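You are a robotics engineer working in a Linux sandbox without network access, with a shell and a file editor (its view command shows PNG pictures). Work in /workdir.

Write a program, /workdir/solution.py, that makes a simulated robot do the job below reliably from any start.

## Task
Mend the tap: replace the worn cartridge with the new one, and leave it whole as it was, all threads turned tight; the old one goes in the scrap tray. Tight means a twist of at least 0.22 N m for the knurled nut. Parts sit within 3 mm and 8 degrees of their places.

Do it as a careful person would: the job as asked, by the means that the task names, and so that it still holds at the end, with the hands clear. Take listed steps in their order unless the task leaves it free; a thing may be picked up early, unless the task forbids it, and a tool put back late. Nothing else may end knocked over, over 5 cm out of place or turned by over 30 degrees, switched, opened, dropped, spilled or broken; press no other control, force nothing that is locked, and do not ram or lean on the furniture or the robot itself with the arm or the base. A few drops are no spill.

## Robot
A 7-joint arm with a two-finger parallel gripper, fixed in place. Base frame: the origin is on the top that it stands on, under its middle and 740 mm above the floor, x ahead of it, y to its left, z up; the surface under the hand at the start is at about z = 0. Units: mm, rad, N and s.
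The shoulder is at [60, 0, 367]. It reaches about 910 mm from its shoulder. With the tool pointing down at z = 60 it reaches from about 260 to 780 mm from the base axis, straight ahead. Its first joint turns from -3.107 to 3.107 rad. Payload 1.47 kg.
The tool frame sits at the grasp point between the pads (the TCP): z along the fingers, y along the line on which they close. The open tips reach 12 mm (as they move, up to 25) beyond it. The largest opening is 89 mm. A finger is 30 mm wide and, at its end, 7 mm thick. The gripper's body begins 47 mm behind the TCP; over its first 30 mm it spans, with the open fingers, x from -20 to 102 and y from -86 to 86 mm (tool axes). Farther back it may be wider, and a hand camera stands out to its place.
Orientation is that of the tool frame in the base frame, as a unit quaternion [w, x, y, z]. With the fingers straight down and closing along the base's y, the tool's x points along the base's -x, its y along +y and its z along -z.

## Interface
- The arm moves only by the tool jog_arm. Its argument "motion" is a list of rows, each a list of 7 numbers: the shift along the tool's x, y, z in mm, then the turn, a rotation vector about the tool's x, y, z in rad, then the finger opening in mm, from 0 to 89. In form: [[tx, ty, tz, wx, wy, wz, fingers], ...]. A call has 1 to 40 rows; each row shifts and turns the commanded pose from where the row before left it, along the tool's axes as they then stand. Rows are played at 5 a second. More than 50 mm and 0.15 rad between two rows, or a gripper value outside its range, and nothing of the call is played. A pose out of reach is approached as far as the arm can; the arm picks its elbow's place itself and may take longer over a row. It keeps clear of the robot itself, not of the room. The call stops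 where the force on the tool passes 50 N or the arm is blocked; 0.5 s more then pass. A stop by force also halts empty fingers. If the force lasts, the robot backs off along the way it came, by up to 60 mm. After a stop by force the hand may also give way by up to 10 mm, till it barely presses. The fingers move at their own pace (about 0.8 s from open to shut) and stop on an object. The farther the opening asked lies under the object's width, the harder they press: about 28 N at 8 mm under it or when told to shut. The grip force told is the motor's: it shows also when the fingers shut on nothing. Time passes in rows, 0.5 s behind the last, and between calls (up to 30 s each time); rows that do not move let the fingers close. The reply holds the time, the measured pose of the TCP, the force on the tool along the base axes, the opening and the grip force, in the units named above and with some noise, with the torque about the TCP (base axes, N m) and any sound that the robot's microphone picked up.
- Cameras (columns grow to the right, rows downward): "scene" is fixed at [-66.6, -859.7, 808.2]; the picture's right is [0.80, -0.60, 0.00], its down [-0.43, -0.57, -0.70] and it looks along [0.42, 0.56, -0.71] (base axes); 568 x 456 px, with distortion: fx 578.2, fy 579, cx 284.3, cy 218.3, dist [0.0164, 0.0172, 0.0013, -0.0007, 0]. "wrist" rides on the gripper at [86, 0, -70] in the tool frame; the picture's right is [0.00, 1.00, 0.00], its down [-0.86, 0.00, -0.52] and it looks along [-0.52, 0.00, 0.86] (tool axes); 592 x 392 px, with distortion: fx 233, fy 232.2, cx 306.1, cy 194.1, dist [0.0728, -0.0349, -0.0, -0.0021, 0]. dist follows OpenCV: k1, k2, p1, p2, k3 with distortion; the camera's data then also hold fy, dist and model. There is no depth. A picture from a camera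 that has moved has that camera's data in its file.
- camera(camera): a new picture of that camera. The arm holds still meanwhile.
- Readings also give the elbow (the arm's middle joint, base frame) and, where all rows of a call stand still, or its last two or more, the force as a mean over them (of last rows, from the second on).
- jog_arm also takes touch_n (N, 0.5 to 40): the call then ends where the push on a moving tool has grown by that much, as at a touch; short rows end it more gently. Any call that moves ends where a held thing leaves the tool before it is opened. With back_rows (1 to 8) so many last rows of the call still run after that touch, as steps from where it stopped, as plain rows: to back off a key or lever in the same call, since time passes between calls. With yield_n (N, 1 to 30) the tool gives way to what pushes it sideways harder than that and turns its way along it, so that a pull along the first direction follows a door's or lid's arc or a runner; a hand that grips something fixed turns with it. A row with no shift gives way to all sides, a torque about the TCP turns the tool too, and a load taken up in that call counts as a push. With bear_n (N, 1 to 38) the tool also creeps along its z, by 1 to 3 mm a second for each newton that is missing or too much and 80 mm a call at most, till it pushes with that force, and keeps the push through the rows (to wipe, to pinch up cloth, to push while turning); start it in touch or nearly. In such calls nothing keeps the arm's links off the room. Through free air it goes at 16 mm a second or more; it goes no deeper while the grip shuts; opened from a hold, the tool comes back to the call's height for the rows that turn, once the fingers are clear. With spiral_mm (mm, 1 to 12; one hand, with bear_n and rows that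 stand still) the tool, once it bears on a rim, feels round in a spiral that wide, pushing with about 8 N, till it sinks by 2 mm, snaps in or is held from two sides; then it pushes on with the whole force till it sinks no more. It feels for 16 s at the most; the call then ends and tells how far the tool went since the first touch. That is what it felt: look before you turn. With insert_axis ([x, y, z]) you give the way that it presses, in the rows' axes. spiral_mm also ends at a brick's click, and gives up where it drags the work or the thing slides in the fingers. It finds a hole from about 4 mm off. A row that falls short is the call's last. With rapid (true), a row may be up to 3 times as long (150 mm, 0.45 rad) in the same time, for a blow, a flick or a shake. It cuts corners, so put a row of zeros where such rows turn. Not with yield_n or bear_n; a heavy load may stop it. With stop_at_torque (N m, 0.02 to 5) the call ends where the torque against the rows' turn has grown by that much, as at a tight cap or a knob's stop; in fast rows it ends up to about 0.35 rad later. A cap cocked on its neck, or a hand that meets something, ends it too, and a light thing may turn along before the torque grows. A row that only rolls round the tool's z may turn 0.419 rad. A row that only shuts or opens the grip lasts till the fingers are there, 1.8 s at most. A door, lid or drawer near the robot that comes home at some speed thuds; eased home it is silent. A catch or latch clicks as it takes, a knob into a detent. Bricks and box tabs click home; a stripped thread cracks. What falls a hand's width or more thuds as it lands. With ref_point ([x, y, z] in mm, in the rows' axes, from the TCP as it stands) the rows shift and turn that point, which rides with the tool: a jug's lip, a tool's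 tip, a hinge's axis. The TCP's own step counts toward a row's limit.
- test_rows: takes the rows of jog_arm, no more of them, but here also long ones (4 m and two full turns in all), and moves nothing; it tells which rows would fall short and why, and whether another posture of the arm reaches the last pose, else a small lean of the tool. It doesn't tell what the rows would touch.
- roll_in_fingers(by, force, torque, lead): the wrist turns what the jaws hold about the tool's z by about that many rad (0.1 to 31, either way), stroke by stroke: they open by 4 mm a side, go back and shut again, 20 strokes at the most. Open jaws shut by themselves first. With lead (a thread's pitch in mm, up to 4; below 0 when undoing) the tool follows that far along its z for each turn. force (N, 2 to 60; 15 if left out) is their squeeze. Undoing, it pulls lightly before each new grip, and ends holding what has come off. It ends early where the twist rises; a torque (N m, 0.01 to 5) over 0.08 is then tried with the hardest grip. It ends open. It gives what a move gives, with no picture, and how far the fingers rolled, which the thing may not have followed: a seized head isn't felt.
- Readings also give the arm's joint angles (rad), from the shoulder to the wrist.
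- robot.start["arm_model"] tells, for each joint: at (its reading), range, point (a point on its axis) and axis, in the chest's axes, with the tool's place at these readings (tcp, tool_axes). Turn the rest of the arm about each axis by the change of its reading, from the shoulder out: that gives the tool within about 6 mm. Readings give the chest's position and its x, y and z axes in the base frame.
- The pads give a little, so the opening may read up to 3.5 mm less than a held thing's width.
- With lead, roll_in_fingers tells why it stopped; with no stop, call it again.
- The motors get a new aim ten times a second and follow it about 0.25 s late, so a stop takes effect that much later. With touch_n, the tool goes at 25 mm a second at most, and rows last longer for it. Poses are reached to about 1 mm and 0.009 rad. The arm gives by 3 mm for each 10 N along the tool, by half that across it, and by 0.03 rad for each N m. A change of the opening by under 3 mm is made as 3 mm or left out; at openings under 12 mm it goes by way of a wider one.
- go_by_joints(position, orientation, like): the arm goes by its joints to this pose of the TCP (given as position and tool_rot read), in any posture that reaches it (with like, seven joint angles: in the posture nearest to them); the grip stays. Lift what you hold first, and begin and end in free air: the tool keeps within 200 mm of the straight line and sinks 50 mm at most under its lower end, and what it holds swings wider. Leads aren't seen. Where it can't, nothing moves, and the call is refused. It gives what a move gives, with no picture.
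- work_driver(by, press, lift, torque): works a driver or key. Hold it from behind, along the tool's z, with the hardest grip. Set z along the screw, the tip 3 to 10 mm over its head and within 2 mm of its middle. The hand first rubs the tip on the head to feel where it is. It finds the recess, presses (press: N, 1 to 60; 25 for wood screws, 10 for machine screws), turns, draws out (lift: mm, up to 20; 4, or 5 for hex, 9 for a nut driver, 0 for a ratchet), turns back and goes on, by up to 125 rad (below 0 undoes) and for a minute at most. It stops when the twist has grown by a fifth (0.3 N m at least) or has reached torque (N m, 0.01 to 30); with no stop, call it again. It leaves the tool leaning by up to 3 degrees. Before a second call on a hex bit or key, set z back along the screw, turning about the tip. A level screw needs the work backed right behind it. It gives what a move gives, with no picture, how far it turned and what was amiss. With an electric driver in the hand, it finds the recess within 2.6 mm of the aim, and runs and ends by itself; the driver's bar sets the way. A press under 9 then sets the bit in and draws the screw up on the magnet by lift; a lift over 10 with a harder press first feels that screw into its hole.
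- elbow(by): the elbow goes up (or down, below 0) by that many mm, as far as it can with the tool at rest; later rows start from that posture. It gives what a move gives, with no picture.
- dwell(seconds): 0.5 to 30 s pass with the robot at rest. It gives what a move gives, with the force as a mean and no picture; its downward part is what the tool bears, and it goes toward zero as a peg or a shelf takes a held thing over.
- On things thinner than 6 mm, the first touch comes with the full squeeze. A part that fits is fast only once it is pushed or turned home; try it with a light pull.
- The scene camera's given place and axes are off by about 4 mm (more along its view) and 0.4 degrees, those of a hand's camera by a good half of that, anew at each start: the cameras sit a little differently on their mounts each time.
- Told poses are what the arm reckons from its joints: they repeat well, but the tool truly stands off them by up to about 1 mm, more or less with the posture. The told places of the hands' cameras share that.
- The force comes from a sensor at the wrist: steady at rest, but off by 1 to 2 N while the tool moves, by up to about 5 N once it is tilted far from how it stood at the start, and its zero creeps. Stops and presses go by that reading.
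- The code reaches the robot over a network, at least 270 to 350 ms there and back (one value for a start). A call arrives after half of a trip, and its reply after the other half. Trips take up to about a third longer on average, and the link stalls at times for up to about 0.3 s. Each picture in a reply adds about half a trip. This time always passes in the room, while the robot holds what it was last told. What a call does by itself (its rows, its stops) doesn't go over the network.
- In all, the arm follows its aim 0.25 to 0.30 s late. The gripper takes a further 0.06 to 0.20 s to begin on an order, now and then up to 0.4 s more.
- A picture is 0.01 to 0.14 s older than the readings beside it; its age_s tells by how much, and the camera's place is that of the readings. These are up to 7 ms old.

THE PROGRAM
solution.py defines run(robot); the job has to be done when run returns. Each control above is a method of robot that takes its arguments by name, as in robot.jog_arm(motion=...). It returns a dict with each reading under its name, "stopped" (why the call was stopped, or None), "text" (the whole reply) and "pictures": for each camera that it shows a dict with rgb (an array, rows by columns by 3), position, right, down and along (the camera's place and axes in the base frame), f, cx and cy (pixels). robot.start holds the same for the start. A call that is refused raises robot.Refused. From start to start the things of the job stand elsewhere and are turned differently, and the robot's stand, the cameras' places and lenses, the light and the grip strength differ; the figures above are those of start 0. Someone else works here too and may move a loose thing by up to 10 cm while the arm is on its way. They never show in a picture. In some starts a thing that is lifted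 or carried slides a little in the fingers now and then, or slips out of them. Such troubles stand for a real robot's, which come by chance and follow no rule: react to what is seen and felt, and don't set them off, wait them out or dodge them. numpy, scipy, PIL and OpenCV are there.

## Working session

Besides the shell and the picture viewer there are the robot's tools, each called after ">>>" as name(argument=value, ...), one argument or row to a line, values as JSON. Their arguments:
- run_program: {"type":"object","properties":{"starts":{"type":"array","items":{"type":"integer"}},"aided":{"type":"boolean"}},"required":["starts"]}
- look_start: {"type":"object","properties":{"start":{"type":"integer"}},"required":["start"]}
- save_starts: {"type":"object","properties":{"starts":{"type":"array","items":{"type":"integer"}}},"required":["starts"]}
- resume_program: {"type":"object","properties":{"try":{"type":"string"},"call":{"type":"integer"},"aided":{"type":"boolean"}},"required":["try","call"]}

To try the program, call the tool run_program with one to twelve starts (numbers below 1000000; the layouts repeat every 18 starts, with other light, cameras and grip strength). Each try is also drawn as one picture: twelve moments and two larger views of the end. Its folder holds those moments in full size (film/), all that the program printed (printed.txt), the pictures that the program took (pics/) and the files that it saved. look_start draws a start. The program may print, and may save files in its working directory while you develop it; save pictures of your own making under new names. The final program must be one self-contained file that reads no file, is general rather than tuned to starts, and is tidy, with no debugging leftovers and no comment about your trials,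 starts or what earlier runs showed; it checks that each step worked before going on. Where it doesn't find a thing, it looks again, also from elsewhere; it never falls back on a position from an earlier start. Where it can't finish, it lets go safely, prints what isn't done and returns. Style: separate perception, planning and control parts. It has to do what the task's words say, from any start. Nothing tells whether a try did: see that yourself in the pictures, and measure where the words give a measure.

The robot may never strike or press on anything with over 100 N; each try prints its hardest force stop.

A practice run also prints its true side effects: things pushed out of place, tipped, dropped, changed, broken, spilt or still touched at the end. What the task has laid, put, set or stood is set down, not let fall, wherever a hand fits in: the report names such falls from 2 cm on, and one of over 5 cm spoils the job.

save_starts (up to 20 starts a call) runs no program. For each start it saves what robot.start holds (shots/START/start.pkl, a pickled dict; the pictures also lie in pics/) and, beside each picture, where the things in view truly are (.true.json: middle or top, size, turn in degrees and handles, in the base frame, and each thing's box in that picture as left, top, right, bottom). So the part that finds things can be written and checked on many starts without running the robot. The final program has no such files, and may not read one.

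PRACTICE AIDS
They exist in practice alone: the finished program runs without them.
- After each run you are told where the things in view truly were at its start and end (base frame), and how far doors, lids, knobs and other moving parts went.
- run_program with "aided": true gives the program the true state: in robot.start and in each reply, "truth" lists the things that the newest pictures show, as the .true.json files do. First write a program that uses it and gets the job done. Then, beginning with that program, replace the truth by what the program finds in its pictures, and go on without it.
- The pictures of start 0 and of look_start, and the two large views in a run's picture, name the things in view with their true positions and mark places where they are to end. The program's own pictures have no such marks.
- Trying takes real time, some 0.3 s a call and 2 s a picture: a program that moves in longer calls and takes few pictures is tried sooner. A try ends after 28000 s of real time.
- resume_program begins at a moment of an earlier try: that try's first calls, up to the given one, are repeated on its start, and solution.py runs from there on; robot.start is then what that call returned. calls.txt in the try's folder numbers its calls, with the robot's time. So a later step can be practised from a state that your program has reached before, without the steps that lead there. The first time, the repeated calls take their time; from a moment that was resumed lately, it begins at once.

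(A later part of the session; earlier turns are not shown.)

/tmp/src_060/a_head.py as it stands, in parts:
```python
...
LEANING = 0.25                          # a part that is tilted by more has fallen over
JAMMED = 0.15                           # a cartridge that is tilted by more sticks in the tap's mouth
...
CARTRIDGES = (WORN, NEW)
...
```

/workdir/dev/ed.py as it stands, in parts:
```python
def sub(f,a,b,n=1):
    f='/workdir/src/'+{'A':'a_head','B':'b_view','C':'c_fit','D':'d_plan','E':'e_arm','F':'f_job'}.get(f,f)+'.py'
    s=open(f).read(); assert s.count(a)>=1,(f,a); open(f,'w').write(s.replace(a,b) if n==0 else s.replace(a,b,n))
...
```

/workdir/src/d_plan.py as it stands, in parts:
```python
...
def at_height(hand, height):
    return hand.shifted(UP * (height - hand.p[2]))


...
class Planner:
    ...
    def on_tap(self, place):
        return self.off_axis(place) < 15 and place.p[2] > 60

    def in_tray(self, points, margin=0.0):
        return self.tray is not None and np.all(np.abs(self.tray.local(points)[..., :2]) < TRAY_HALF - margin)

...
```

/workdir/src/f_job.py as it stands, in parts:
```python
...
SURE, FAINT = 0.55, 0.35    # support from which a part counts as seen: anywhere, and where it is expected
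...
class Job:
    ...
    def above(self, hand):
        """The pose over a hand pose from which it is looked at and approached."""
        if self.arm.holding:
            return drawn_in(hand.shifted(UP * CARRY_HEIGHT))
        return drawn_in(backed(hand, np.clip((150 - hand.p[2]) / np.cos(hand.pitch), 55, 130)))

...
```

```bash
cd /workdir && sed -n 331,520p src/d_plan.py; cat src/e_arm.py
```

```text
        points = np.array([hand.at(points) for hand in hands])
        unseen = np.clip(1 - self.space.distance(points) / MARGIN, 0, 1)
        known = np.min([block.distance(points) for block in blocks], 0) if blocks else np.full(unseen.shape, MARGIN)
        costs = unseen ** 2 + np.clip(1 - known / MARGIN, 0, 1) ** 2 + 10 * np.clip(8 - known, 0, 10)
        return costs.sum(1).max()

    def cost(self, hand, points, blocks):
        """How bad it is to bring the hand to a pose along its own axis."""
        if not in_reach(hand):
            return np.inf
        tried = sum((abs(np.sin(hand.yaw - other.yaw)) < 0.4) + 2 * (np.trace(hand.R.T @ other.R) > 2.8)
                    for other in self.hindered if np.hypot(*(hand.p - other.p)[:2]) < 20)
        return self.crowding(way_in(hand), points, blocks) + roll_cost(hand) + 50 * tried

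    def cramped(self, part):
        """Whether the hand has no room to take a standing part from above."""
        points, blocks = hand_points(part.opening), self.blocks(without=part)
        return not any(min(block.distance(pose.at(points)).min() for pose in way_in(hand) for block in blocks) > 0
                       for hand in self.grasps(part)[:5])

    def tap_pose(self, part, yaws):
        """The hand on a part that sits on the tap, with the best of the yaws from the lever."""
        hands = [grasp_pose(part, self.home(part), self.tap.yaw + yaw) for yaw in yaws]
        return min(hands, key=lambda hand: self.cost(hand, hand_points(part.opening), []))

    def grasps(self, part):
        """Hand poses for a loose part, the best first."""
        place, points, blocks = self.places[part], hand_points(part.opening), self.blocks(without=part)
        yaws = place.yaw + (np.array([0, np.pi]) if part is HANDLE else YAWS)

        def cost(hand):
            fitting = at_height(self.tap @ place.inverse() @ hand, part.home + part.hold)
            keyed = part in (HANDLE, DOME, NEW)
            return (self.cost(hand, points, blocks) + 60 * abs(hand.pitch)
                    + keyed * min(self.cost(fitting, points, []), 20))
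        hands = [grasp_pose(part, place, yaw, lean) for yaw in yaws for lean in self.LEANS]
        return ranked({hand: cost(hand) for hand in hands})

    def awkward_costs(self, part, place):
        """Hand poses for a part that has fallen or is cramped, with their costs; good ones let it be stood up."""
        blocks, costs = self.blocks(without=part), {}
        for height, yaw, pitches in holds(part, place):
            pad = place.at(UP * height)
            for pitch in pitches:
                hand = backed(Pose.of(*pad[:2], max(pad[2], self.ground(pad) + 15), yaw, pitch), 18)
                held = hand.inverse() @ place
                inward = is_steep(hand) * (1 - np.cos(yaw - heading(hand.p)))
                costs[hand] = (self.cost(hand, hand_points(span(part, held) + PLAY, is_steep(hand)), blocks)
                               + 5 * abs(pitch) + 10 * lengthwise(held) + 40 * inward
                               + righting_cost(part, place, held))
        return costs

    def awkward_grasps(self, part):
        return ranked(self.awkward_costs(part, self.places[part]))

    def way_clear(self, part, hand, width):
        """The level shift that brings a part, and the hand on it, into the most room."""
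        points = np.concatenate([hand_points(width + PLAY), hand.local(self.places[part].at(part_points(part)))])
        blocks = self.blocks(without=part)
        return min((turn_z(yaw) @ [length, 0, 0] for yaw in YAWS for length in (30, 45)), key=lambda shift: sum(
            self.crowding([hand.shifted(share * shift)], points, blocks) for share in (0.3, 1.0)))

    def free_spots(self, start, steep):
        """Points of free table, with a cost that is low near the tap and near start, and where there is much room."""
        spots = level_grid(SHOULDER, 720, 20.0, 12.0).reshape(-1, 3)
        spots = spots[self.room(spots) > 50]
        x, y, _ = self.tap.local(spots).T
        beyond_spout = np.abs(wrap(np.arctan2(y, x) - SPOUT_YAW)) < 0.8
        directions, radii = heading(spots), radius_of(spots)
        shares = np.linspace(0, 1, 15)[:, None]
        ways = polar(directions + shares * wrap(heading(start.p) - directions),
                     radii + shares * (radius_of(start.p) - radii), 130)
        wrists = polar(directions, radii - 215, 135) if steep else spots
        costs = (0.5 * (np.hypot(x, y) + np.abs(y)) + 0.6 * np.hypot(*(spots - start.p).T[:2]) + 120 * beyond_spout
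                 + 5 * (70 - self.space.distance(ways).min(0)).clip(0) + 3 * np.maximum(strain(spots), strain(wrists))
                 + 6 * (90 - self.room(spots)).clip(0) + 1000 * (self.room(spots) < 60)
                 + 8 * steep * (130 - self.room(wrists)).clip(0))
        return [(spots[index], costs[index] / 50) for index in np.argsort(costs)]

    def parkings(self, part, held, start):
        """Hand poses that set a held part on free table, as upright as can be, the best first."""
        rest, pitch, _ = rest_for(part, held)
        steep = bool(pitch < -0.6)
        points = hand_points(max(part.opening, span(part, held) + 22 * steep), steep)
        points, blocks = np.concatenate([points, held.at(part_points(part))]), self.blocks()
        costs = {}
        for spot, cost in self.free_spots(start, steep)[:80 if steep else 25]:
            for turn in wrap(heading(spot) + np.array([-0.15, 0, 0.15]) - start.yaw if steep else YAWS[::2]):
                hand = setting(part, held, spot, 0.0, start.yaw + turn, pitch)
                costs[hand] = self.cost(hand, points, blocks) + cost + 0.6 * abs(turn)
        if rest:        # it will still lie, and has to be taken again from there
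            costs = {hand: costs[hand] + min(*self.awkward_costs(part, hand @ held).values(), 80)
                     for hand in ranked(costs)[:24]}
        return ranked(costs)

    def scrappings(self, held, start):
        """Hand poses that set the held cartridge in the tray, standing or lying, the best first."""
        lean = lean_of(held)
        square = np.round(lean / (np.pi / 2)) * np.pi / 2 - lean
        points, blocks = hand_points(span(WORN, held) + PLAY), self.blocks()
        costs = {}
        for x, y in product((-1, 0, 1), repeat=2):
            spot = self.tray.at([*(TRAY_HALF - 32) * [x, y], 0])
            for yaw, more in product(self.tray.yaw + YAWS[::2], self.LEANS + (0.5, -0.5)):
                hand = setting(WORN, held, spot, TRAY_FLOOR, yaw, np.clip(square + more, *PITCHES))
                if self.tray_holds(hand @ held, 12):
                    costs[hand] = (self.cost(hand, points, blocks) + 40 * abs(hand.pitch - square)
                                   + 3 * (abs(x) + abs(y)) + abs(wrap(yaw - start.yaw)))
        return ranked(costs)

    def route(self, start, roll, goal, points):
        """The lowest clear way: straight up, across, and down to the goal."""
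        blocks = self.blocks() if self.tap else []
        ways = []
        for height in self.TRAVEL_HEIGHTS[0 if self.tap else -1:]:
            height = max(height, goal.p[2], min(start.p[2], 180))
            across = sweep(start, roll, goal, height)
            ways.append((self.crowding(across[2:-2] or across, points, blocks) + height / 25, across))
        across = min(ways, key=lambda way: way[0])[1]
        up = [drawn_in(pose) for pose in line(start, at_height(level(start), across[0].p[2]), 25.0)]
        down = [drawn_in(pose) for pose in line(at_height(level(goal), across[0].p[2]), goal, 25.0)]
        return up + across[1:] + down

    def lowest(self, hand, opening, margin, floor, load=np.zeros((0, 3))):
        """The lowest height from which up a hand pose, and what it carries, keeps a margin from everything."""
        heights = np.arange(floor, self.TRAVEL_HEIGHTS[-1], 6.0)
        points = at_height(hand, 0).at(np.concatenate([hand_points(opening, is_steep(hand)), load]))
        blocked = np.any(self.room(points + heights[:, None, None] * UP) < margin, 1)
        return heights[blocked].max(initial=floor - 6.0) + 6.0

    def carriages(self, start, roll, goal, part, held):
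        """Low ways for a held part, which cross the board's edge by the shortest line; the best first."""
        load = held.at(part_points(part))
        floor = CARRY_HEIGHT - min((load @ pose.R[2]).min() for pose in (start, level(start), goal))
        leaving, coming = (self.off_axis(pose @ held) < 15 for pose in (start, goal))
        ways = []
        for side in (1, -1) if leaving != coming else (0,):
            aside = self.tap.R[:, 0] * side * (BOARD_HALF[0] + part.radius + 20)
            first = drawn_in(level(start).shifted(aside), NEAREST_REACH + 15) if leaving else level(start)
            last = drawn_in(level(goal).shifted(aside), NEAREST_REACH + 15) if coming else level(goal)
            across = sweep(first, wrap(roll + wrap(wrist_roll(first) - wrist_roll(start))), last, floor, 18.0)
            poses = [start] + line(start, first, 30.0)[:-1] + across + line(last, goal, 30.0)
            heights = [self.lowest(pose, span(part, held), 15.0, floor, load) for pose in poses]
            heights = ndimage.maximum_filter1d(heights, 3)
            heights[-1] = max(heights[-1], goal.p[2])
            heights = np.minimum(np.maximum.accumulate(heights), np.maximum.accumulate(heights[::-1])[::-1])
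            poses = [drawn_in(at_height(pose, height)) for pose, height in zip(poses, heights)]
            track = np.array([pose.p for pose in poses])
            lengths = np.linalg.norm(np.diff(track, axis=0), axis=1)
            ways.append((lengths @ (heights - floor + 20 + strain(track) / 2)[1:], joined(start, poses, goal)))
        return [poses for _, poses in sorted(ways, key=lambda way: way[0])]

    def viewpoints(self, point, roll):
        """Low hand poses that show a point freely from three sides, beginning near the last joint's roll."""
        rolls = np.linspace(1, -1, 9) * np.copysign(2.3, roll)
        hands = [drawn_in(Pose.of(*point[:2], 150, heading(point) - roll) @ Pose.of(15, 0, 0), 240.0) for roll in rolls]
        heights = np.array([self.lowest(hand, 89, 25.0, point[2] + 110) for hand in hands])
        hands = [drawn_in(at_height(hand, height)) for hand, height in zip(hands, heights)]
        sights = np.array([np.linspace(point + UP * WAIST, hand.at(CAMERA_AT), 30)[5:] for hand in hands])
        room = np.min([block.distance(sights) for block in self.blocks()], (0, 2))
        faults = np.clip(20 - room, 0, 25) / 10 + heights / 80

        def worth(trio):
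            return np.sqrt(np.diff(trio)).sum() - faults[list(trio)].sum()
        return [hands[index] for index in max(combinations(range(len(hands)), 3), key=worth)]

    def lookout(self, point, height, roll=0.0):
        """A hand pose from which the camera shows a point and what is round it."""
        return drawn_in(Pose.of(*point[:2], height, heading(point) - roll), nearest=260.0)


def roll_cost(hand):
    roll = abs(wrist_roll(hand))
    return 0.2 * roll + 60 * max(roll - 2.4, 0) ** 2


def setting(part, held, spot, ground, yaw, pitch):
    """The hand pose with this yaw and pitch in which a held part touches the ground at a spot."""
    hand = Pose.of(0, 0, 0, yaw, pitch)
    place = hand @ held
    return hand.shifted([*(spot - place.at(UP * WAIST))[:2], ground - underside(part, place)])


def ranked(costs):
    """The hand poses of finite cost, the best first."""
    return sorted((hand for hand in costs if np.isfinite(costs[hand])), key=costs.get)


# ======================================================================================
# Control
# ======================================================================================

FLIP = np.array([1.0, -1.0, -1.0])      # between the hand's axes and the robot's tool axes
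SLIPPED, SHORT, BALKED = "left the tool", "out of reach", "near the robot's body"
SQUEEZE = 7.5                           # by how much the fingers are told to close beyond a part's width


class Trouble(Exception):
    """A step did not work."""


class Unreached(Trouble):
    """The arm cannot get to a pose."""


class Missed(Trouble):
    """The fingers did not get a part."""

    def __init__(self, part, how="was not where the fingers reached for it"):
        super().__init__(f"the {part.name} {how}")
        self.part = part


class Dropped(Missed):
    """The held part has left the fingers."""

    def __init__(self, part):
        super().__init__(part, "slipped out of the fingers")


class Arm:
    """Moves the hand between poses, and notices when it is stopped or loses what it holds."""

    def __init__(self, robot):
        self.robot = robot
        self.opening = 89.0
        self.holding = None
        self.sounds = []
        self._note(robot.start)
        self.mount = self.pose.inverse() @ told_camera(robot.start["pictures"]["wrist"])

    def _note(self, reply):
        w, x, y, z = reply["tool_rot"]
        self.pose = Pose(np.array(reply["position"], float), Rotation.from_quat([x, y, z, w]).as_matrix() * FLIP)
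        self.gap, self.force = reply["finger_gap"], reply["contact_force"]
        self.joints, self.elbow = reply["joint angles"], np.array(reply["elbow"], float)
        self.roll = self.joints[6]
        self.stopped = reply["stopped"] or SHORT * any(key.startswith(SHORT) for key in reply)
        if reply.get("heard"):
            self.sounds.append(str(reply["heard"]))
        if self.holding and (SLIPPED in self.stopped or self.gap < self.opening + 2.5):
            part, self.holding = self.holding, None
            raise Dropped(part)
        return self.stopped

    def heard_snap(self):
        """Whether a part has snapped home since the last time of asking, and has not popped off again."""
        sounds, self.sounds = " ".join(self.sounds), []
        return sounds.rfind("snap") > sounds.rfind("pop")

    def look(self, camera="wrist"):
        picture = self.robot.camera(camera=camera)["pictures"][camera]
        if camera == "wrist":
            return View(picture, self.pose @ self.mount, self.pose)
        return View(picture, told_camera(picture))

    def _rows(self, poses):
        rows, before = [], self.pose
        for pose in poses:
            step = before.inverse() @ pose
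            turn = Rotation.from_matrix(step.R).as_rotvec()
            rows.append([*map(float, step.p * FLIP), *map(float, turn * FLIP), self.opening])
            before = pose
        return rows

    def _play(self, rows, **options):
        for first in range(0, len(rows), 40):
            if self._note(self.robot.jog_arm(motion=rows[first:first + 40], **options)):
                break
        return self.stopped

    def _still(self, count=1):
        return [[0, 0, 0, 0, 0, 0, self.opening]] * count

    def reaches(self, poses):
        sparse = poses[::-1][::int(np.ceil(len(poses) / 30))][::-1]
        return not self.robot.test_rows(motion=self._rows(sparse)).get("would fall short")

    def _go(self, poses, step, **options):
        """Plays the way through the poses. It goes on where empty fingers come off a thing or the arm only balks."""
        for _ in range(8):
            poses = [pose for start, goal in zip([self.pose] + poses, poses) for pose in line(start, goal, step)]
            stop = self._play(self._rows(poses) + self._still(), **options)
            if SLIPPED not in stop and BALKED not in stop:
                break
            poses, step = poses[np.argmin([np.linalg.norm(pose.p - self.pose.p) for pose in poses]):], min(step, 12.0)
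        return stop

    def follow(self, poses):
        """Goes through the poses and comes to rest."""
        stop = self._go(poses, 45.0)
        if stop and stop != SHORT:
            raise Trouble(f"the arm was {stop.split(';')[0]}")
        if stop and np.linalg.norm(self.pose.p - poses[-1].p) > 10:
            raise Unreached("a pose is out of the arm's reach")

    def move(self, goal, step=30.0):
        self.follow(line(self.pose, goal, step))

    def rise(self, by, step=20.0):
        self.follow([drawn_in(pose) for pose in line(self.pose, self.pose.shifted(UP * by), step)])

    def straighten(self):
        if abs(self.pose.pitch) > 0.05:
            self.follow([drawn_in(pose) for pose in line(self.pose, level(self.pose), 30.0)])

    @property
    def elbow_aside(self):
        return abs((self.elbow - SHOULDER) @ turn_z(heading(self.pose.p))[:, 1]) > 120

    @property
    def twisted(self):
        """Whether the forearm has turned over or the shoulder has wound up, which brings joints near their ends."""
        return abs(self.joints[4]) > 1.7 or abs(self.joints[0] - heading(self.pose.p)) > 1.3

    def raise_elbow(self):
        self._note(self.robot.elbow(by=300))

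    def go_by_joints(self, goal):
        """Goes to a pose in the arm's usual posture, if it can; the hand swings, so it has to be high up."""
        x, y, z, w = Rotation.from_matrix(goal.R * FLIP).as_quat()
        like = [heading(goal.p), 0.0, 0.0, 1.87, 0.0, 1.3, wrist_roll(goal)]
        with suppress(self.robot.Refused):
            self._note(self.robot.go_by_joints(position=goal.p.tolist(), orientation=[w, x, y, z], like=like))
        return not self.twisted

    def feel(self, goal, touch, step=5.0, **options):
        """Goes straight toward the goal until it touches something; tells whether it did."""
        return bool(self._go([goal], step, touch_n=touch, **options))

    def settle(self, goal, tolerance=0.35):
        """Creeps the last bit onto a pose."""
        for _ in range(5):
            miss = goal.p - self.pose.p
            if np.hypot(*miss[:2]) < tolerance and abs(miss[2]) < 0.8 and abs(wrap(goal.yaw - self.pose.yaw)) < 0.012:
                break
            self.move(goal)

    def fingers(self, opening):
        self.opening = float(min(opening, 89))
        self._play(self._still())

    def pinch(self, part, width):
        """Shuts the fingers on a part where it has about that width."""
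        self.fingers(width - SQUEEZE)
        self._play(self._still(2))
        if abs(self.gap - width) > 4:
            raise Missed(part)

    def grip(self, part, width):
        self.pinch(part, width)
        self.holding = part

    def comes_up(self, part):
        """Tries the part between the fingers with a pull that is too light to pop it off, and lowers it again."""
        self._play(self._still(3))
        start, free = self.pose, self.force[2]
        self.pinch(part, part.width)
        for _ in range(10):
            if free - self.force[2] > 5:
                return False
            self._play([[0, 0, -0.5, 0, 0, 0, self.opening]] + self._still(3))
        self.move(start, step=1.0)
        return True

    def release(self, opening):
        self.holding = None
        self.fingers(opening)

    def press(self, force):
        """Pushes down with the fingertips, and lifts them off again."""
        self._play(self._still(10), bear_n=force)
        self._play(self._rows(line(self.pose, self.pose.shifted(UP * 10), 5.0)) + self._still())

    def wiggle(self, turn):
        """Turns the held part about the hand's axis while it bears lightly on what is under it."""
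        count = int(np.ceil(abs(turn) / 0.02))
        self._play([[0, 0, 0, 0, 0, -turn / count, self.opening]] * count, bear_n=5, yield_n=1.5, stop_at_torque=0.3)

    def swivel(self, point, turn):
        """Turns the held part slowly about the upright through a point, up to a stop; returns how far it went."""
        axis, start = Pose.of(*point), self.pose
        angles = np.linspace(0, turn, int(abs(turn) / 0.012) + 2)[1:]
        poses = [axis @ Pose.of(0, 0, 0, angle) @ axis.inverse() @ start for angle in angles]
        self._play(self._rows(poses), stop_at_torque=0.08)
        return wrap(self.pose.yaw - start.yaw)

    def feel_round(self):
        """Lets a held part that bears on a rim find its way in."""
        self._play(self._still(5), bear_n=9, spiral_mm=3)

    def screw(self, turn, force, torque):
        """Turns the nut between the jaws, clockwise if turn is above 0; returns why it stopped."""
        lead = float(np.sign(turn) * THREAD_PITCH)
        return self._note(self.robot.roll_in_fingers(by=turn, force=force, torque=torque, lead=lead))
```

```bash
cd /workdir && sed -n 1,320p src/f_job.py
```

```text
# ======================================================================================
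# The job
# ======================================================================================

SURE, FAINT = 0.55, 0.35    # support from which a part counts as seen: anywhere, and where it is expected
DISTINCT, PLAUSIBLE = 0.33, 0.28    # clearness of a find that ends a search, and of the best one that a search accepts
CLEAR = 155.0               # a part whose foot is this high passes over the cartridge's stem
TRIES = 5
ALOFT = ((370, 420), (470, 400))    # radii and heights of the hand; at the second the upper arm can stand upright
# The hand's place and yaw over the board for the first views.
SURVEY = ((20, 0, 345, 0), (60, 130, 345, 1.3), (90, -130, 345, 2.4), (0, 0, 250, 1.4), (0, 0, 195, 0))


class Job:
    def __init__(self, robot):
        self.robot = robot
        self.arm = Arm(robot)
        self.plan = Planner()
        self.held = None            # pose of the held part in the hand
        self.gripped = None         # the same as a free fit told it when the part was gripped

    # ---------------------------------------------------------------- looking and going

    def look(self):
        view = self.arm.look()
        if self.plan.tap and view.hand.p[2] > 130:
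            self.plan.space.carve(view, self.plan.tap)
        return view

    def route(self, goal):
        if not self.arm.holding:
            return self.plan.route(self.arm.pose, self.arm.roll, goal, hand_points(self.arm.gap))
        *better, last = self.plan.carriages(self.arm.pose, self.arm.roll, goal, self.arm.holding, self.held)
        return next(filter(self.arm.reaches, better), last)

    def untwist(self):
        """Takes the hand aloft, where the arm can change to its usual posture."""
        for radius, height in ALOFT:
            aloft = self.plan.lookout(polar(heading(self.arm.pose.p), radius, 0), height)
            with suppress(Unreached):
                self.arm.follow(self.route(aloft))
            self.arm.raise_elbow()
            if self.arm.pose.p[2] > 300 and self.arm.go_by_joints(aloft):
                return

    def limber(self):
        """Keeps the empty arm in its usual posture."""
        if self.arm.holding:
            return
        if self.arm.elbow_aside:
            self.arm.raise_elbow()
        if self.arm.twisted or self.arm.elbow_aside:
            self.untwist()

    def travel(self, goal):
        self.limber()
        self.arm.follow(self.route(goal))

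    def look_from(self, hand):
        """A view from that hand pose, or from as near to it as the arm gets."""
        with suppress(Unreached):
            self.travel(hand)
        return self.look()

    def above(self, hand):
        """The pose over a hand pose from which it is looked at and approached."""
        if self.arm.holding:
            return drawn_in(hand.shifted(UP * CARRY_HEIGHT))
        return drawn_in(backed(hand, np.clip((150 - hand.p[2]) / np.cos(hand.pitch), 55, 130)))

    def choose(self, hands):
        """The first of the hand poses that the arm can get to, if need be from another posture."""
        for prepare in (self.limber, self.untwist):
            prepare()
            for hand in hands[:12]:
                if self.arm.reaches(self.route(self.above(hand)) + [hand]):
                    return hand
        raise Trouble("the arm reaches no fitting pose")

    def descend(self, hand, part=None):
        """Lowers the hand with care; part is the loose one that it goes for."""
        if self.arm.feel(hand, touch=7):
            self.plan.hindered.append(hand)
            raise Missed(part, "was not reached") if part else Trouble("something is in the hand's way")

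    def survey(self):
        """Finds the tap and the tray, sets the camera right and maps the room."""
        self.plan = Planner()
        scene = self.arm.look("scene")
        board = find_board(scene) or self.seek(find_board)
        side = np.sign(wrist_roll(board))
        views = []
        for x, y, z, yaw in SURVEY:
            hand = Pose.of(*board.at([x, y * side, z]), board.yaw + side * yaw)
            views.append(self.look_from(drawn_in(hand, nearest=280.0 if z > 300 else 0.0)))
        dots, score = find_dots(views[-2:], board.p, 45, HANDLE.home + DOT_HEIGHT)
        flipped = abs(wrap(dots.yaw - board.yaw)) > np.pi / 2
        tap, mount, support = calibrate(views, Pose.of(*dots.p[:2], 0, board.yaw + np.pi * flipped), self.arm.mount)
        if score < 0.12 or support < SURE:
            raise Trouble("the tap was not made out")
        self.arm.mount, self.plan.tap = mount, tap
        self.plan.places = {part: self.plan.home(part) for part in (HANDLE, DOME, NUT, WORN)}
        self.plan.tray = find_tray(scene)
        for view in [scene] + views:
            self.plan.space.carve(view, tap)
        self.plan.space.explain(self.plan.blocks())
        self.spot(NEW, views, tap.p, 420)

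    def seek(self, finder):
        """Looks over the whole table, with both cameras, for the board or the tray."""
        start = heading(self.arm.pose.p)
        for direction in sorted(np.arange(-1.6, 1.7, 0.8), key=lambda direction: abs(direction - start)):
            view = self.look_from(self.plan.lookout(polar(direction, 430, 0), 345, roll=2.4))
            found = finder(view) or finder(self.arm.look("scene"))
            if found:
                return found
        raise Trouble("the tap or the tray was not found")

    def spot(self, part, views, centre, reach):
        """Notes where the views show a loose part; tells whether they do."""
        found = []
        for view in views:
            place, support = find_part(view, part, centre, reach, 0.0)
            if place is None or support < SURE or self.plan.ground(place.p):
                for ground in (TRAY_FLOOR, BOARD_TOP):
                    place, support = find_part(view, part, centre, reach, ground)
                    if place is not None and self.plan.ground(place.p) == ground and support >= SURE:
                        break
                else:
                    continue
            found.append((support / np.linalg.norm(view.camera.p - place.p), place))
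        if found:
            self.plan.note(part, max(found, key=lambda entry: entry[0])[1], self.plan.places.get(part))
        return bool(found)

    def inspect(self, part, point):
        """Looks at a point from three sides; returns the likeliest pose of a part there and its clearness."""
        views = [self.look_from(hand) for hand in self.plan.viewpoints(point, self.arm.roll)]
        place, score = find_body(views, part, point)
        if self.plan.on_tap(place):
            if part not in CARTRIDGES or place.tilt < JAMMED:
                place = at_height(self.plan.tap, place.p[2])
        elif place.tilt < LEANING:
            place = Pose.of(*place.p[:2], self.plan.ground(place.p), place.yaw)
        return place, score

    def sightings(self, part, stations):
        """Looks down from some stations, and yields the points where a part seems to be."""
        for centre, height, roll in stations:
            view = self.look_from(self.plan.lookout(centre, height, roll))
            place, support = find_part(view, part, centre, height, 0.0)
            if support >= SURE:
                yield place.p
            yield from find_strays(view, part, centre, 1.3 * height, self.plan.in_sight)[:2]
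            if FAINT <= support < SURE:
                yield place.p

    def leads(self, part, last):
        """Yields points where a part may be: round its last place, anywhere, on the board, on the tap."""
        tap = self.plan.tap
        on_tap = [tap.at(UP * height) for height in (part.rest - 2, part.entry - 4)]
        if last is not None:
            if part in CARTRIDGES and self.plan.off_axis(last) < 25:
                yield from on_tap
            yield from self.sightings(part, [(last.p, 200, roll) for roll in (0.0, 2.2, -2.2)])
            yield last.p * [1, 1, 0]
        around = tap.at([[0, 0, 0], [150, 180, 0], [150, -180, 0], [-100, -200, 0], [-100, 200, 0], [330, 0, 0]])
        yield from self.sightings(part, [(centre, 290, roll) for roll in (0.0, 2.2) for centre in around])
        yield from (tap.at([0, y, 0]) for y in (-55, 55, -110, 110))
        yield from on_tap

    def spot_on_tap(self, part):
        """Notes where a part sits upright on the tap; tells whether it does."""
        for roll in (0.0, 2.2):
            view = self.look_from(self.plan.lookout(self.plan.tap.p, 200, roll))
            place, support = find_on_tap(view, part, self.plan.tap)
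            if support >= SURE and self.plan.on_tap(place) and place.tilt < JAMMED:
                self.plan.note(part, at_height(self.plan.tap, place.p[2]))
                return True
        return False

    def search(self, part):
        """Finds a part, however it lies."""
        last, self.plan.lost = self.plan.places.pop(part, None), part
        self.arm.fingers(89)
        if last is not None and self.plan.off_axis(last) < 40 and part is not WORN and self.spot_on_tap(part):
            return
        taken = [place.p for place in self.plan.places.values() if not self.plan.on_tap(place)]
        best = (None, PLAUSIBLE)
        for point in self.leads(part, last):
            if all(np.linalg.norm(point - other) > 25 for other in taken):
                taken.append(point)
                best = max(best, self.inspect(part, point), key=lambda find: find[1])
                if best[1] >= DISTINCT:
                    break
        if best[0] is None:
            raise Trouble(f"the {part.name} was not found")
        self.plan.note(part, best[0], last)

    def see_tray(self):
        """Finds the tray anew, rising till the camera shows it."""
        for _ in range(3):
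            tray = find_tray(self.look(), self.plan.tray.p, 180, 2.0)
            if tray:
                return tray
            self.arm.rise(45)
        return self.seek(find_tray)

    def see_lug(self):
        """Looks straight down on the new cartridge to see which way its lug points; False if it is not there."""
        for roll in (0.0, 2.0, -2.0):
            hand = Pose.of(*self.plan.places[NEW].p[:2], 190, heading(self.plan.places[NEW].p) - roll)
            view = self.look_from(drawn_in(hand @ Pose.of(-self.arm.mount.p[0], 0, 0), nearest=240.0))
            if self.spot(NEW, [view], self.plan.places[NEW].p, 130):
                self.plan.places[NEW], score = find_lug([view], self.plan.places[NEW])
                if score > 0.25:
                    return True
        return False

    def note_grip(self, part, place):
        """Shuts the fingers on a part that stands at about place, and sees how it lies in them."""
        self.arm.grip(part, part.width)
        del self.plan.places[part]
        view = self.look()
        centred = place.shifted(-view.hand.R[:, 1] * view.hand.local(place.at(UP * part.hold))[1])
        seen, support = fit_part(view, part, centred, STANDING)
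        place = seen if support >= FAINT and not self.plan.on_tap(place) else centred
        self.held = view.hand.inverse() @ place
        self.gripped = view.hand.inverse() @ fit_part(view, part, place, SUNK)[0]
        return view

    def check_hold(self):
        """Sees whether the held part has slid in the fingers; returns its pose, and whether that was seen."""
        if self.gripped is None:
            return self.arm.pose @ self.held, False
        part, view = self.arm.holding, self.look()
        seen, support = find_slide(view, part, view.hand @ self.gripped)
        seen = view.hand.inverse() @ seen
        slide = seen @ self.gripped.inverse()
        sure = support >= FAINT and part is not WORN
        if sure and (np.linalg.norm(seen.p - self.gripped.p) > 1.5 or slide.tilt > 0.01):
            self.held, self.gripped = slide @ self.held, seen
        return view.hand @ self.held, sure

    # ---------------------------------------------------------------- taking and setting down

    def take_loose(self, part):
        """Picks up a loose part. One that has fallen or is cramped is first stood on free table, unless it is scrap."""
        if part not in self.plan.places:
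            self.search(part)
        for _ in range(TRIES + 1):
            if self.is_on_tap(part):
                raise Trouble(f"the {part.name} has fallen onto the tap")
            place = self.plan.places[part]
            if place.tilt > LEANING or self.plan.on_tap(place) or self.plan.cramped(part):
                self.take_awkward(part)
                if part is WORN:
                    return
                self.park()
            elif (part is not NEW or self.see_lug()) and self.take_standing(part):
                return
            self.search(part)
        raise Trouble(f"the {part.name} does not stay standing in its place")

    def take_standing(self, part):
        """Picks up a part that stands on the table, looking on the way down; False if it is not seen there."""
        hand = self.choose(self.plan.grasps(part))
        self.arm.fingers(part.opening)
        self.travel(self.above(hand))
        for stage, lift in enumerate((part.height + 48 - part.hold, 0.0, None)):
            before = self.plan.places[part]
            place, support = fit_part(self.look(), part, before, STANDING)
            if support >= FAINT and np.linalg.norm(place.p - before.p) < 8:
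                self.plan.places[part] = place
                hand = grasp_pose(part, place, hand.yaw + wrap(place.yaw - before.yaw), hand.pitch)
            elif stage < 2:
                self.plan.hindered.append(hand)
                self.arm.move(self.above(hand))
                return False
            if lift is not None:
                self.descend(backed(hand, lift), part)
        self.arm.settle(hand, tolerance=0.7)
        self.note_grip(part, self.plan.places[part])
        self.arm.move(drawn_in(backed(self.arm.pose, 40)), step=8.0)
        return True

    def take_awkward(self, part):
        """Picks up a part as it lies, from whichever side there is room."""
        place = self.plan.places[part]
        hand = self.choose(self.plan.awkward_grasps(part))
        width = span(part, hand.inverse() @ place)
        self.arm.fingers(width + PLAY)
        self.travel(self.above(hand))
        self.descend(backed(hand, 45), part)
        self.arm.settle(backed(hand, 45), tolerance=1.0)
        try:
            self.descend(hand, part)
        except Missed:
            if np.linalg.norm(self.arm.pose.p - hand.p) < 22:
                self.draw_clear(part, width)
            raise
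        self.arm.settle(hand, tolerance=1.0)
        self.arm.grip(part, width)
        del self.plan.places[part]
        held = self.arm.pose.inverse() @ place
        self.held, self.gripped = held.shifted([0, -held.at(UP * part.height / 2)[1], 0]), None
        self.arm.rise(8, step=4.0)
        self.arm.move(drawn_in(backed(self.arm.pose, 45 + 70 * is_steep(hand))), step=8.0)
        self.arm.straighten()

    def draw_clear(self, part, width):
        """Takes a part by its top, where a finger has landed on something beside it, and slides it away from that."""
        shift, opening = self.plan.way_clear(part, self.arm.pose, width), self.arm.opening
        self.arm.rise(4)
        self.arm.fingers(max(width - 28, 0))
        self.arm.feel(self.arm.pose.shifted(shift + 2 * UP), touch=15, step=3.0)
        self.arm.fingers(opening)
        self.plan.places[part] = self.plan.places[part].shifted(shift)
```

```bash
cd /workdir && sed -n 321,630p src/f_job.py
```

```text
    def reach_round(self, part, yaws):
        """Brings the open fingers down round a part on the tap."""
        hand = at_height(self.plan.tap_pose(part, yaws), self.plan.places[part].p[2] + part.hold)
        self.arm.fingers(part.opening)
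        self.travel(self.above(hand))
        self.descend(hand, part)
        self.arm.settle(hand)

    def take_from_tap(self, part, yaws):
        self.reach_round(part, yaws)
        return self.note_grip(part, self.plan.places[part])

    def set_down(self, hand):
        """Lowers the held part until it bears, and lets go; False if it meets something too soon."""
        part = self.arm.holding
        self.arm.feel(hand.shifted(UP * 20), touch=5)
        for _ in range(4):
            height = self.arm.pose.p[2]
            if not self.arm.feel(hand.shifted(-UP * 10), touch=3.5, step=1.5) or height - self.arm.pose.p[2] < 1.5:
                break
        place, seen = self.check_hold()
        ground = self.plan.ground(place.at(UP * WAIST))
        if underside(part, place) - ground > (5 if seen else 22):
            self.arm.move(self.above(hand))
            return False
        standing = Pose.of(*place.at(UP * WAIST)[:2], ground, place.yaw)
        self.plan.places[part] = place if place.tilt > LEANING else standing
        self.arm.release(self.arm.gap + (PLAY if part is WORN else 26))
        if is_steep(hand):
            self.arm.move(drawn_in(backed(self.arm.pose, 45)), step=6.0)
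        self.arm.rise(max(part.height + 45 - self.arm.pose.p[2], 50))
        self.arm.straighten()
        return True

    def park(self):
        """Stands the held part on free table."""
        part = self.arm.holding
        for _ in range(TRIES):
            hand = self.choose(self.plan.parkings(part, self.held, self.arm.pose))
            spot = (hand @ self.held).at(UP * WAIST)
            self.travel(self.above(hand))
            view = self.look()
            self.plan.tray = find_tray(view, spot, 250, 3.0) or self.plan.tray
            for other, place in list(self.plan.places.items()):
                if not self.plan.on_tap(place) and place.tilt < LEANING and np.linalg.norm(place.p - spot) < 200:
                    self.spot(other, [view], place.p, 120)
            if min(block.distance(spot) for block in self.plan.blocks()) < 45:
                continue
            if self.set_down(hand):
                return
            self.plan.strangers.append(Block.rod(spot, spot + 20 * UP, 30.0))
        raise Trouble(f"no room was found for the {part.name}")

    def recover(self, trouble):
        """Gets the hand free and learns where the part that it had or wanted is now."""
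        if self.arm.holding:
            self.lift_clear()
            return self.park()
        hand = self.arm.pose
        self.arm.fingers(max(self.arm.gap, trouble.part.opening) if isinstance(trouble, Missed) else self.arm.gap + 16)
        with suppress(Unreached):
            self.arm.move(self.above(hand))
        self.arm.rise(max(190 - self.arm.pose.p[2], 5))
        self.arm.straighten()
        if isinstance(trouble, Dropped):
            if trouble.part is WORN and self.plan.off_axis(hand) < 10:      # it has most likely slid back in
                return self.plan.note(WORN, self.plan.home(WORN))
            self.plan.places[trouble.part] = at_height(hand, 0)
        if isinstance(trouble, Missed):
            self.search(trouble.part)

    def attempt(self, step, *parts):
        """Does a step, and does it again after each mishap; a slip counts less, since it comes by chance."""
        trouble, failures = None, 0.0
        while failures < TRIES:
            try:
                if trouble:
                    self.recover(trouble)
                return step(*parts)
            except (Trouble, self.robot.Refused) as error:
                trouble = error
                failures += 0.25 if isinstance(trouble, Dropped) else 1.0
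                print(f"Mishap: {trouble}.")
        raise trouble

    # ---------------------------------------------------------------- the steps

    def is_on_tap(self, part):
        place = self.plan.places.get(part)
        return place is not None and self.plan.on_tap(place) and place.tilt < JAMMED

    def pull_off(self, part):
        """Pulls the handle or the dome off the tap and parks it."""
        if not self.is_on_tap(part):
            return
        fast = self.plan.places[part].p[2] == part.home
        view = self.take_from_tap(part, (0, np.pi) if part is HANDLE else (np.pi / 2, -np.pi / 2))
        if fast:
            self.plan.tap = at_height(Pose((view.hand @ self.held).p, self.plan.tap.R), 0)
        if fast and part is DOME:
            seen, support = fit_part(view, part, self.plan.home(part), STANDING)
            bias = view.hand.R.T @ (seen.p - self.plan.home(part).p)
            if support >= SURE and np.linalg.norm(bias) < 3:
                self.arm.mount = self.arm.mount.shifted(-bias)
                self.gripped = self.gripped.shifted(-bias)
        self.arm.rise(18, step=1.5)
        self.lift_clear()
        self.park()

    def lift_clear(self):
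        self.arm.rise(max(CLEAR - (self.arm.pose @ self.held).p[2], 5), step=5.0)

    def unscrew(self):
        """Turns the nut off the tap, unless it only lies there, and parks it."""
        if not self.is_on_tap(NUT):
            return
        self.reach_round(NUT, YAWS)
        if self.plan.places[NUT].p[2] < NUT.rest - 2.5 or not self.arm.comes_up(NUT):
            self.arm.opening = 0.0
            if not any("come off" in self.arm.screw(-2 * np.pi, force=30, torque=1.0) for _ in range(6)):
                raise Trouble("the nut does not come off")
        place, _ = fit_part(self.look(), NUT, at_height(self.plan.tap, self.arm.pose.p[2] - NUT.hold), ON_AXIS)
        self.note_grip(NUT, place)
        self.lift_clear()
        self.park()

    def scrap(self):
        """Takes the worn cartridge to the scrap tray."""
        if self.is_on_tap(WORN):
            self.take_from_tap(WORN, YAWS)
            self.arm.rise(45, step=3.0)
        else:
            self.take_loose(WORN)
        self.plan.tray = self.plan.tray or self.seek(find_tray)
        for _ in range(TRIES):
            hand = self.choose(self.plan.scrappings(self.held, self.arm.pose))
            self.travel(self.above(hand))
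            self.plan.tray = self.see_tray()
            if self.plan.tray_holds(hand @ self.held, 6) and self.set_down(hand):
                break
        else:
            raise Trouble("the worn cartridge could not be set down in the tray")
        self.search(WORN)
        if not self.plan.in_tray(self.plan.places[WORN].at(UP * 25), 6):
            raise Trouble("the worn cartridge is not in the tray")

    def put_on(self, part):
        """Brings a part to rest on the tap; ends with the open fingers round it."""
        if self.is_on_tap(part):
            if self.plan.places[part].p[2] < part.rest + 1.8:
                return self.reach_round(part, (0, np.pi))
            self.take_from_tap(part, (0, np.pi))
            self.lift_clear()
            self.park()
        self.take_loose(part)
        if self.held.tilt > 0.15:
            self.park()
            self.take_loose(part)
        yaw = self.plan.tap_pose(part, YAWS).yaw + self.held.yaw if part is NUT else self.plan.tap.yaw
        self.bring_over_tap(part, yaw)
        askew = wrap(self.sink(part).yaw - yaw)
        if part is NEW:         # its lug has play in the slot, and the handle will point as it does
            self.arm.swivel(self.plan.tap.p, 0.3)
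            self.arm.swivel(self.plan.tap.p, -self.arm.swivel(self.plan.tap.p, -0.4) / 2)
        elif part is HANDLE and abs(askew) > 0.02:
            self.arm.swivel(self.plan.tap.p, -askew)
        self.plan.places[part] = self.plan.tap.shifted(UP * part.rest)
        self.arm.release(part.opening)

    def bring_over_tap(self, part, yaw):
        """Carries the held part to just over its seat, and makes up for any slide in the fingers."""
        def hand_for(height):
            return Pose.of(*self.plan.tap.p[:2], height, yaw) @ self.held.inverse()
        self.travel(hand_for(part.entry + 18 if part is NEW else CLEAR))
        self.check_hold()
        if self.held.tilt > 0.15:
            raise Trouble(f"the {part.name} has tilted in the fingers")
        self.arm.settle(at_height(hand_for(0), self.arm.pose.p[2]), tolerance=1.0)
        self.descend(hand_for(part.entry + 7))
        self.check_hold()
        self.arm.settle(hand_for(part.entry + 7))

    def sink(self, part):
        """Lowers the held part until it rests on the tap, easing it in where it catches."""
        turns = {HANDLE: [0.06, -0.12, 0.18], NEW: [0.1, -0.2, 0.29, -0.38, 0.48, -0.58]}.get(part, [])
        rounds = 2
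        while True:
            way = (self.arm.pose @ self.held).p[2] - part.rest + 4
            self.arm.feel(self.arm.pose.shifted(-UP * way), touch=9, step=1.0, yield_n=1.5)
            place, _ = self.check_hold()
            above = place.p[2] - part.rest
            if self.plan.off_axis(place) > 6 or place.tilt > (0.2 if above < 1.8 else 0.08):
                raise Trouble(f"the {part.name} has shifted in the fingers")
            if above < 1.8:
                return place
            if turns and (part is HANDLE or above < 10):
                self.arm.wiggle(turns.pop(0))
            elif rounds:
                rounds -= 1
                self.arm.feel_round()
            else:
                raise Trouble(f"the {part.name} does not go onto the tap")

    def height_on_tap(self, part):
        """How far above its home the camera shows a part on the tap; against glare it looks again from higher up."""
        for _ in range(3):
            place, support = fit_part(self.look(), part, at_height(self.plan.places[part], part.home), ON_AXIS,
                                      reaches=(8, 5, 2.5, 1.5))
            if support >= FAINT * (0.5 if part is NUT else 1):      # the cartridge hides half of the nut
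                self.plan.places[part] = place
                return place.p[2] - part.home
            self.arm.rise(15)
        raise Missed(part, "is not seen on the tap")

    def fit_cartridge(self):
        self.put_on(NEW)
        self.arm.rise(50)

    def fit_nut(self):
        self.put_on(NUT)
        self.arm.settle(Pose.of(*self.plan.tap.at(UP * (NUT.rest + NUT.hold)), self.arm.pose.yaw))
        for _ in range(8):
            stop = self.arm.screw(2 * np.pi, force=20, torque=NUT_TORQUE)
            if stop:
                break
        self.arm.fingers(NUT.opening)
        if self.height_on_tap(NUT) > (NUT.rest - NUT.home) / 2 or "rose to the torque" not in stop:
            self.unscrew()
            raise Trouble("the nut did not turn down tight")
        self.arm.rise(50)

    def press(self, part, force):
        """Presses on the dome or the handle with the fingertips; tells whether it snapped home."""
        over = Pose.of(*self.plan.tap.at(UP * (part.rest + part.height + 32)), self.arm.pose.yaw)
        self.arm.move(over)
        self.arm.settle(over, tolerance=0.7)
        self.arm.feel(over.shifted(-UP * 14), touch=3, step=1.5)
        self.arm.press(force)
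        self.arm.rise(12)
        return self.arm.heard_snap()

    def press_on(self, part):
        """Puts the dome or the handle on and presses it home; where no snap is heard, a light pull tries it."""
        self.put_on(part)
        self.arm.rise(part.height + 38 - part.hold)
        if self.height_on_tap(part) > 6:
            raise Trouble(f"the {part.name} has stuck on the way down")
        self.arm.fingers(14 if part is HANDLE else 28)
        self.arm.heard_snap()
        if not any(self.press(part, force) for force in (24, 30, 36)):
            self.reach_round(part, (0, np.pi))
            if self.arm.comes_up(part):
                raise Trouble(f"the {part.name} did not snap home")
            self.arm.fingers(part.opening)
            self.arm.rise(part.height + 38 - part.hold)
        self.arm.fingers(part.opening)
        if self.height_on_tap(part) > 3:
            raise Trouble(f"the {part.name} sits too high")
        if part is HANDLE and abs(wrap(self.plan.places[part].yaw - self.plan.tap.yaw)) > 0.14:
            self.pull_off(part)
            raise Trouble("the handle sat askew")

    def let_go(self):
        """Sets down whatever is still held, and lifts the hand clear."""
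        with suppress(Trouble, self.robot.Refused):
            if self.arm.holding:
                self.lift_clear()
                self.park()
        with suppress(Trouble, self.robot.Refused):
            if self.arm.holding:
                self.arm.feel(at_height(self.arm.pose, 20), touch=4)
        with suppress(Trouble, self.robot.Refused):
            self.arm.release(self.arm.gap + 26)
            self.arm.rise(max(240 - self.arm.pose.p[2], 10))

    def run(self):
        steps = {"finding the tap": (self.survey,),
                 "pulling off the handle": (self.pull_off, HANDLE),
                 "pulling off the dome cover": (self.pull_off, DOME),
                 "undoing the nut": (self.unscrew,),
                 "scrapping the worn cartridge": (self.scrap,),
                 "fitting the new cartridge": (self.fit_cartridge,),
                 "tightening the nut": (self.fit_nut,),
                 "pressing on the dome cover": (self.press_on, DOME),
                 "pressing on the handle": (self.press_on, HANDLE)}
        undone = list(steps)
        for name, (step, *parts) in steps.items():
            try:
                self.attempt(step, *parts)
                undone.remove(name)
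            except (Trouble, self.robot.Refused) as error:
                print(f"Gave up {name}: {error}.")
                self.let_go()
                if step != self.scrap or self.is_on_tap(WORN):
                    break
        self.let_go()
        print(f"Not done: {'; '.join(undone)}." if undone else "The tap is mended.")


def run(robot):
    Job(robot).run()
```

```bash
cd /workdir && cp -r src /tmp/src_070 && python3 - <<'E'
exec(open('/workdir/dev/ed.py').read())
sub('D','''    def in_tray(self, points, margin=0.0):''','''    def seated(self, part, place):
        """Whether a part sits on the tap so that it can be taken from straight above."""
        return self.on_tap(place) and (part not in CARTRIDGES or place.tilt < JAMMED)

    def in_tray(self, points, margin=0.0):''')
sub('F','''        if self.plan.on_tap(place):
            if part not in CARTRIDGES or place.tilt < JAMMED:
                place = at_height(self.plan.tap, place.p[2])
        elif place.tilt < LEANING:
''','''        if self.plan.seated(part, place):
            place = at_height(self.plan.tap, place.p[2])
        elif place.tilt < LEANING and not self.plan.on_tap(place):
''')
sub('F','''            if support >= SURE and self.plan.on_tap(place) and place.tilt < JAMMED:''','''            if support >= SURE and self.plan.seated(part, place):''')
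sub('F','''        place = self.plan.places.get(part)
        return place is not None and self.plan.on_tap(place) and place.tilt < JAMMED''','''        return part in self.plan.places and self.plan.seated(part, self.plan.places[part])''')
E
grep -n "is_on_tap" src/f_job.py; ./mk.sh dev/hook.py; cat dev/hook.py | head -80; cat dev/sum.sh
```

```text
253:            if self.is_on_tap(part):
408:    def is_on_tap(self, part):
413:        if not self.is_on_tap(part):
434:        if not self.is_on_tap(NUT):
448:        if self.is_on_tap(WORN):
468:        if self.is_on_tap(part):
613:                if step != self.scrap or self.is_on_tap(WORN):


import builtins as _b, pickle as _pk, sys as _sys, time as _time, traceback as _tb
np.set_printoptions(precision=1, suppress=True, linewidth=200)
_log = open('log.txt', 'w')
def _p(*a): _b.print(*a, file=_log, flush=True)
def print(*a): _p('PRINT', *a); _b.print(*a)
_S = dict(n=0, truth={}, t=0, depth=0, calls=0, job=None)
_NAMES = {'handle': 'tap handle'}
def _true(part):
    t = _S['truth'].get(_NAMES.get(part.name, part.name))
    if not t: return None
    c = np.array(t['centre'], float); y = np.radians(t['yaw'] - 90); f = np.array([np.cos(y), np.sin(y), 0])
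    c -= f * (27.5 if part is HANDLE else 1.5 if part in CARTRIDGES else 0); c[2] -= part.height / 2
    return Pose.of(*c, y), t['tilt']
def _err(part, pose):
    t = _true(part)
    if t is None or pose is None: return ''
    return 'err %s %.0fdeg tilt %s' % (_S['job'].arm.pose.R.T @ (pose.p - t[0].p), np.degrees(wrap(pose.yaw - t[0].yaw)), t[1])
_note0 = Arm._note
def _note(self, reply):
    _S['t'] = reply['t']; _S['last'] = reply
    if reply['stopped']: _p('  ' * _S['depth'] + '| stop:', reply['stopped'].replace('the force on the tool changed by as much as was asked','TOUCH').split(';')[0][:70], np.array(reply['position']), np.array(reply['contact_force']), reply['finger_gap'])
    for k in reply:
        if k.startswith('out of') and reply[k] != 'row 1': _p('  ' * _S['depth'] + '| SHORT', reply[k], np.array(reply['position']))
    if reply.get('heard') : _p('  ' * _S['depth'] + '| heard:', reply['heard'])
    return _note0(self, reply)
Arm._note = _note
_look0 = Arm.look
def _look(self, camera='wrist'):
    f = _sys._getframe(1)
    while f.f_code.co_name in ('look', '<listcomp>', '_w', 'look_from'): f = f.f_back
    rep = self.robot.camera(camera=camera); rb = self.robot; self.robot = type('R', (), dict(camera=lambda s, camera: rep))(); v = _look0(self, camera); self.robot = rb; _S['n'] += 1
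    _S['truth'] = {t['name']: t for t in rep.get('truth') or []}
    d = dict(rep['pictures'][camera]); d['rgb'] = cv2.imencode('.png', np.asarray(d['rgb']))[1]
    j = _S['job']
    d.update(hand=(self.pose.p, self.pose.R), camera=(v.camera.p, v.camera.R), truth=rep.get('truth'), gap=self.gap, holding=self.holding and self.holding.name,
             tap=j.plan.tap and (j.plan.tap.p, j.plan.tap.R), places={k.name: (q.p, q.R) for k, q in j.plan.places.items()}, held=j.held and (j.held.p, j.held.R))
    _pk.dump(d, open('%03d_%s.pkl' % (_S['n'], f.f_code.co_name), 'wb'))
    return v
Arm.look = _look
_fit0 = fit_part
def fit_part(view, part, pose, spread, **k):
    r = _fit0(view, part, pose, spread, **k)
    if _sys._getframe(1).f_code.co_name != '<listcomp>' and not _sys._getframe(1).f_code.co_name.startswith('find_'):
        _p('  ' * _S['depth'] + '| #%d fit' % _S['n'], part.name, 'sup %.2f' % r[1], 'moved', r[0].p - pose.p, 'tilt %.1f' % np.degrees(r[0].tilt), _err(part, r[0]))
    return r
_find0 = find_part
def find_part(view, part, *a):
    r = _find0(view, part, *a); _p('  ' * _S['depth'] + '| #%d find' % _S['n'], part.name, a[1:], 'sup %.2f' % r[1], r[0] and r[0].p, _err(part, r[0])); return r
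_slide0 = find_slide
def find_slide(view, part, pose):
    r = _slide0(view, part, pose); _p('  ' * _S['depth'] + '| #%d slide' % _S['n'], part.name, 'sup %.2f' % r[1], 'moved', view.hand.R.T @ (r[0].p - pose.p), 'tilt %.1f' % np.degrees(r[0].tilt), _err(part, r[0])); return r
_car0 = Planner.carriages
def _car(self, *a):
    r = _car0(self, *a)
    if _sys._getframe(2).f_code.co_name == 'travel': _p('  ' * _S['depth'] + '| way', ' '.join('%d,%d,%d' % tuple(self.tap.local((q @ a[-1]).p)) for q in r[0]))
    return r
Planner.carriages = _car
_body0 = find_body
def find_body(views, part, point):
    r = _body0(views, part, point); t = _S['truth'].get(_NAMES.get(part.name, part.name))
    _p('  ' * _S['depth'] + '| #%d body' % (_S['n'] - 2), part.name, point, 'sup %.2f tilt %.0f' % (r[1], np.degrees(r[0].tilt)), 'TRUE', t and (t['tilt'], r[0].at(UP * part.height / 2) - t['centre'])); return r
_str0 = find_strays
def find_strays(*a):
    r = _str0(*a); t = _S['truth'].get(_NAMES.get(a[1].name, a[1].name)); _p('  ' * _S['depth'] + '| #%d strays' % _S['n'], r[:4, :2].round().tolist(), 'TRUE', t and t['centre']); return r
_lug0 = find_lug
def find_lug(*a):
    r = _lug0(*a); _p('  ' * _S['depth'] + '| #%d lug %.2f' % (_S['n'], r[1]), _err(NEW, r[0])); return r
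def _show(x):
    if isinstance(x, Pose): return '%s y%.0f p%.0f r%.1f' % (x.p, np.degrees(x.yaw), np.degrees(x.pitch), wrist_roll(x))
    return x.name if isinstance(x, Part) else repr(x)[:30] if isinstance(x, (bool, float, str, int)) else ''
def _wrap(cls, name):
    fn = getattr(cls, name)
    def _w(self, *a, **k):
        if cls is Job: _S['job'] = self
        _p('  ' * _S['depth'] + '%s t=%.0f' % (name, _S['t']), *map(_show, a)); _S['depth'] += 1
        try:
            r = fn(self, *a, **k)
            if _show(r): _p('  ' * _S['depth'] + '->', _show(r))
#!/bin/sh
# short story of the recoveries in a run: the last body fit of each search, grasps, parks, mishaps
python3 - "$@" <<'PY'
import sys,re
L=open(f'/workdir/runs/{sys.argv[1]}/log.txt').read().split('\n'); body=[]; out=[]
for i,l in enumerate(L):
    s=l.strip()
    if ' body ' in s: body.append(s); continue
    key=s.startswith(('take_awk','take_stand','set_down','PRINT','FORCED','untwist','raise_el','| SHORT')) or 'passed its limit' in s
    if key:
        if body:
            b=max(body,key=lambda b: float(re.search(r'sup (\S+)',b)[1])); out.append('  [%d looks] '%len(body)+b[2:].replace('array','')[:130]); body=[]
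        if s.startswith('take_awk'): s+=' '+next((x.strip() for x in L[i+1:i+6] if '->' in x),'')
        out.append(s[:120])
a,b=(map(int,sys.argv[2:4]) if len(sys.argv)>2 else (0,999)); print('\n'.join(out[a:b]))
PY
```

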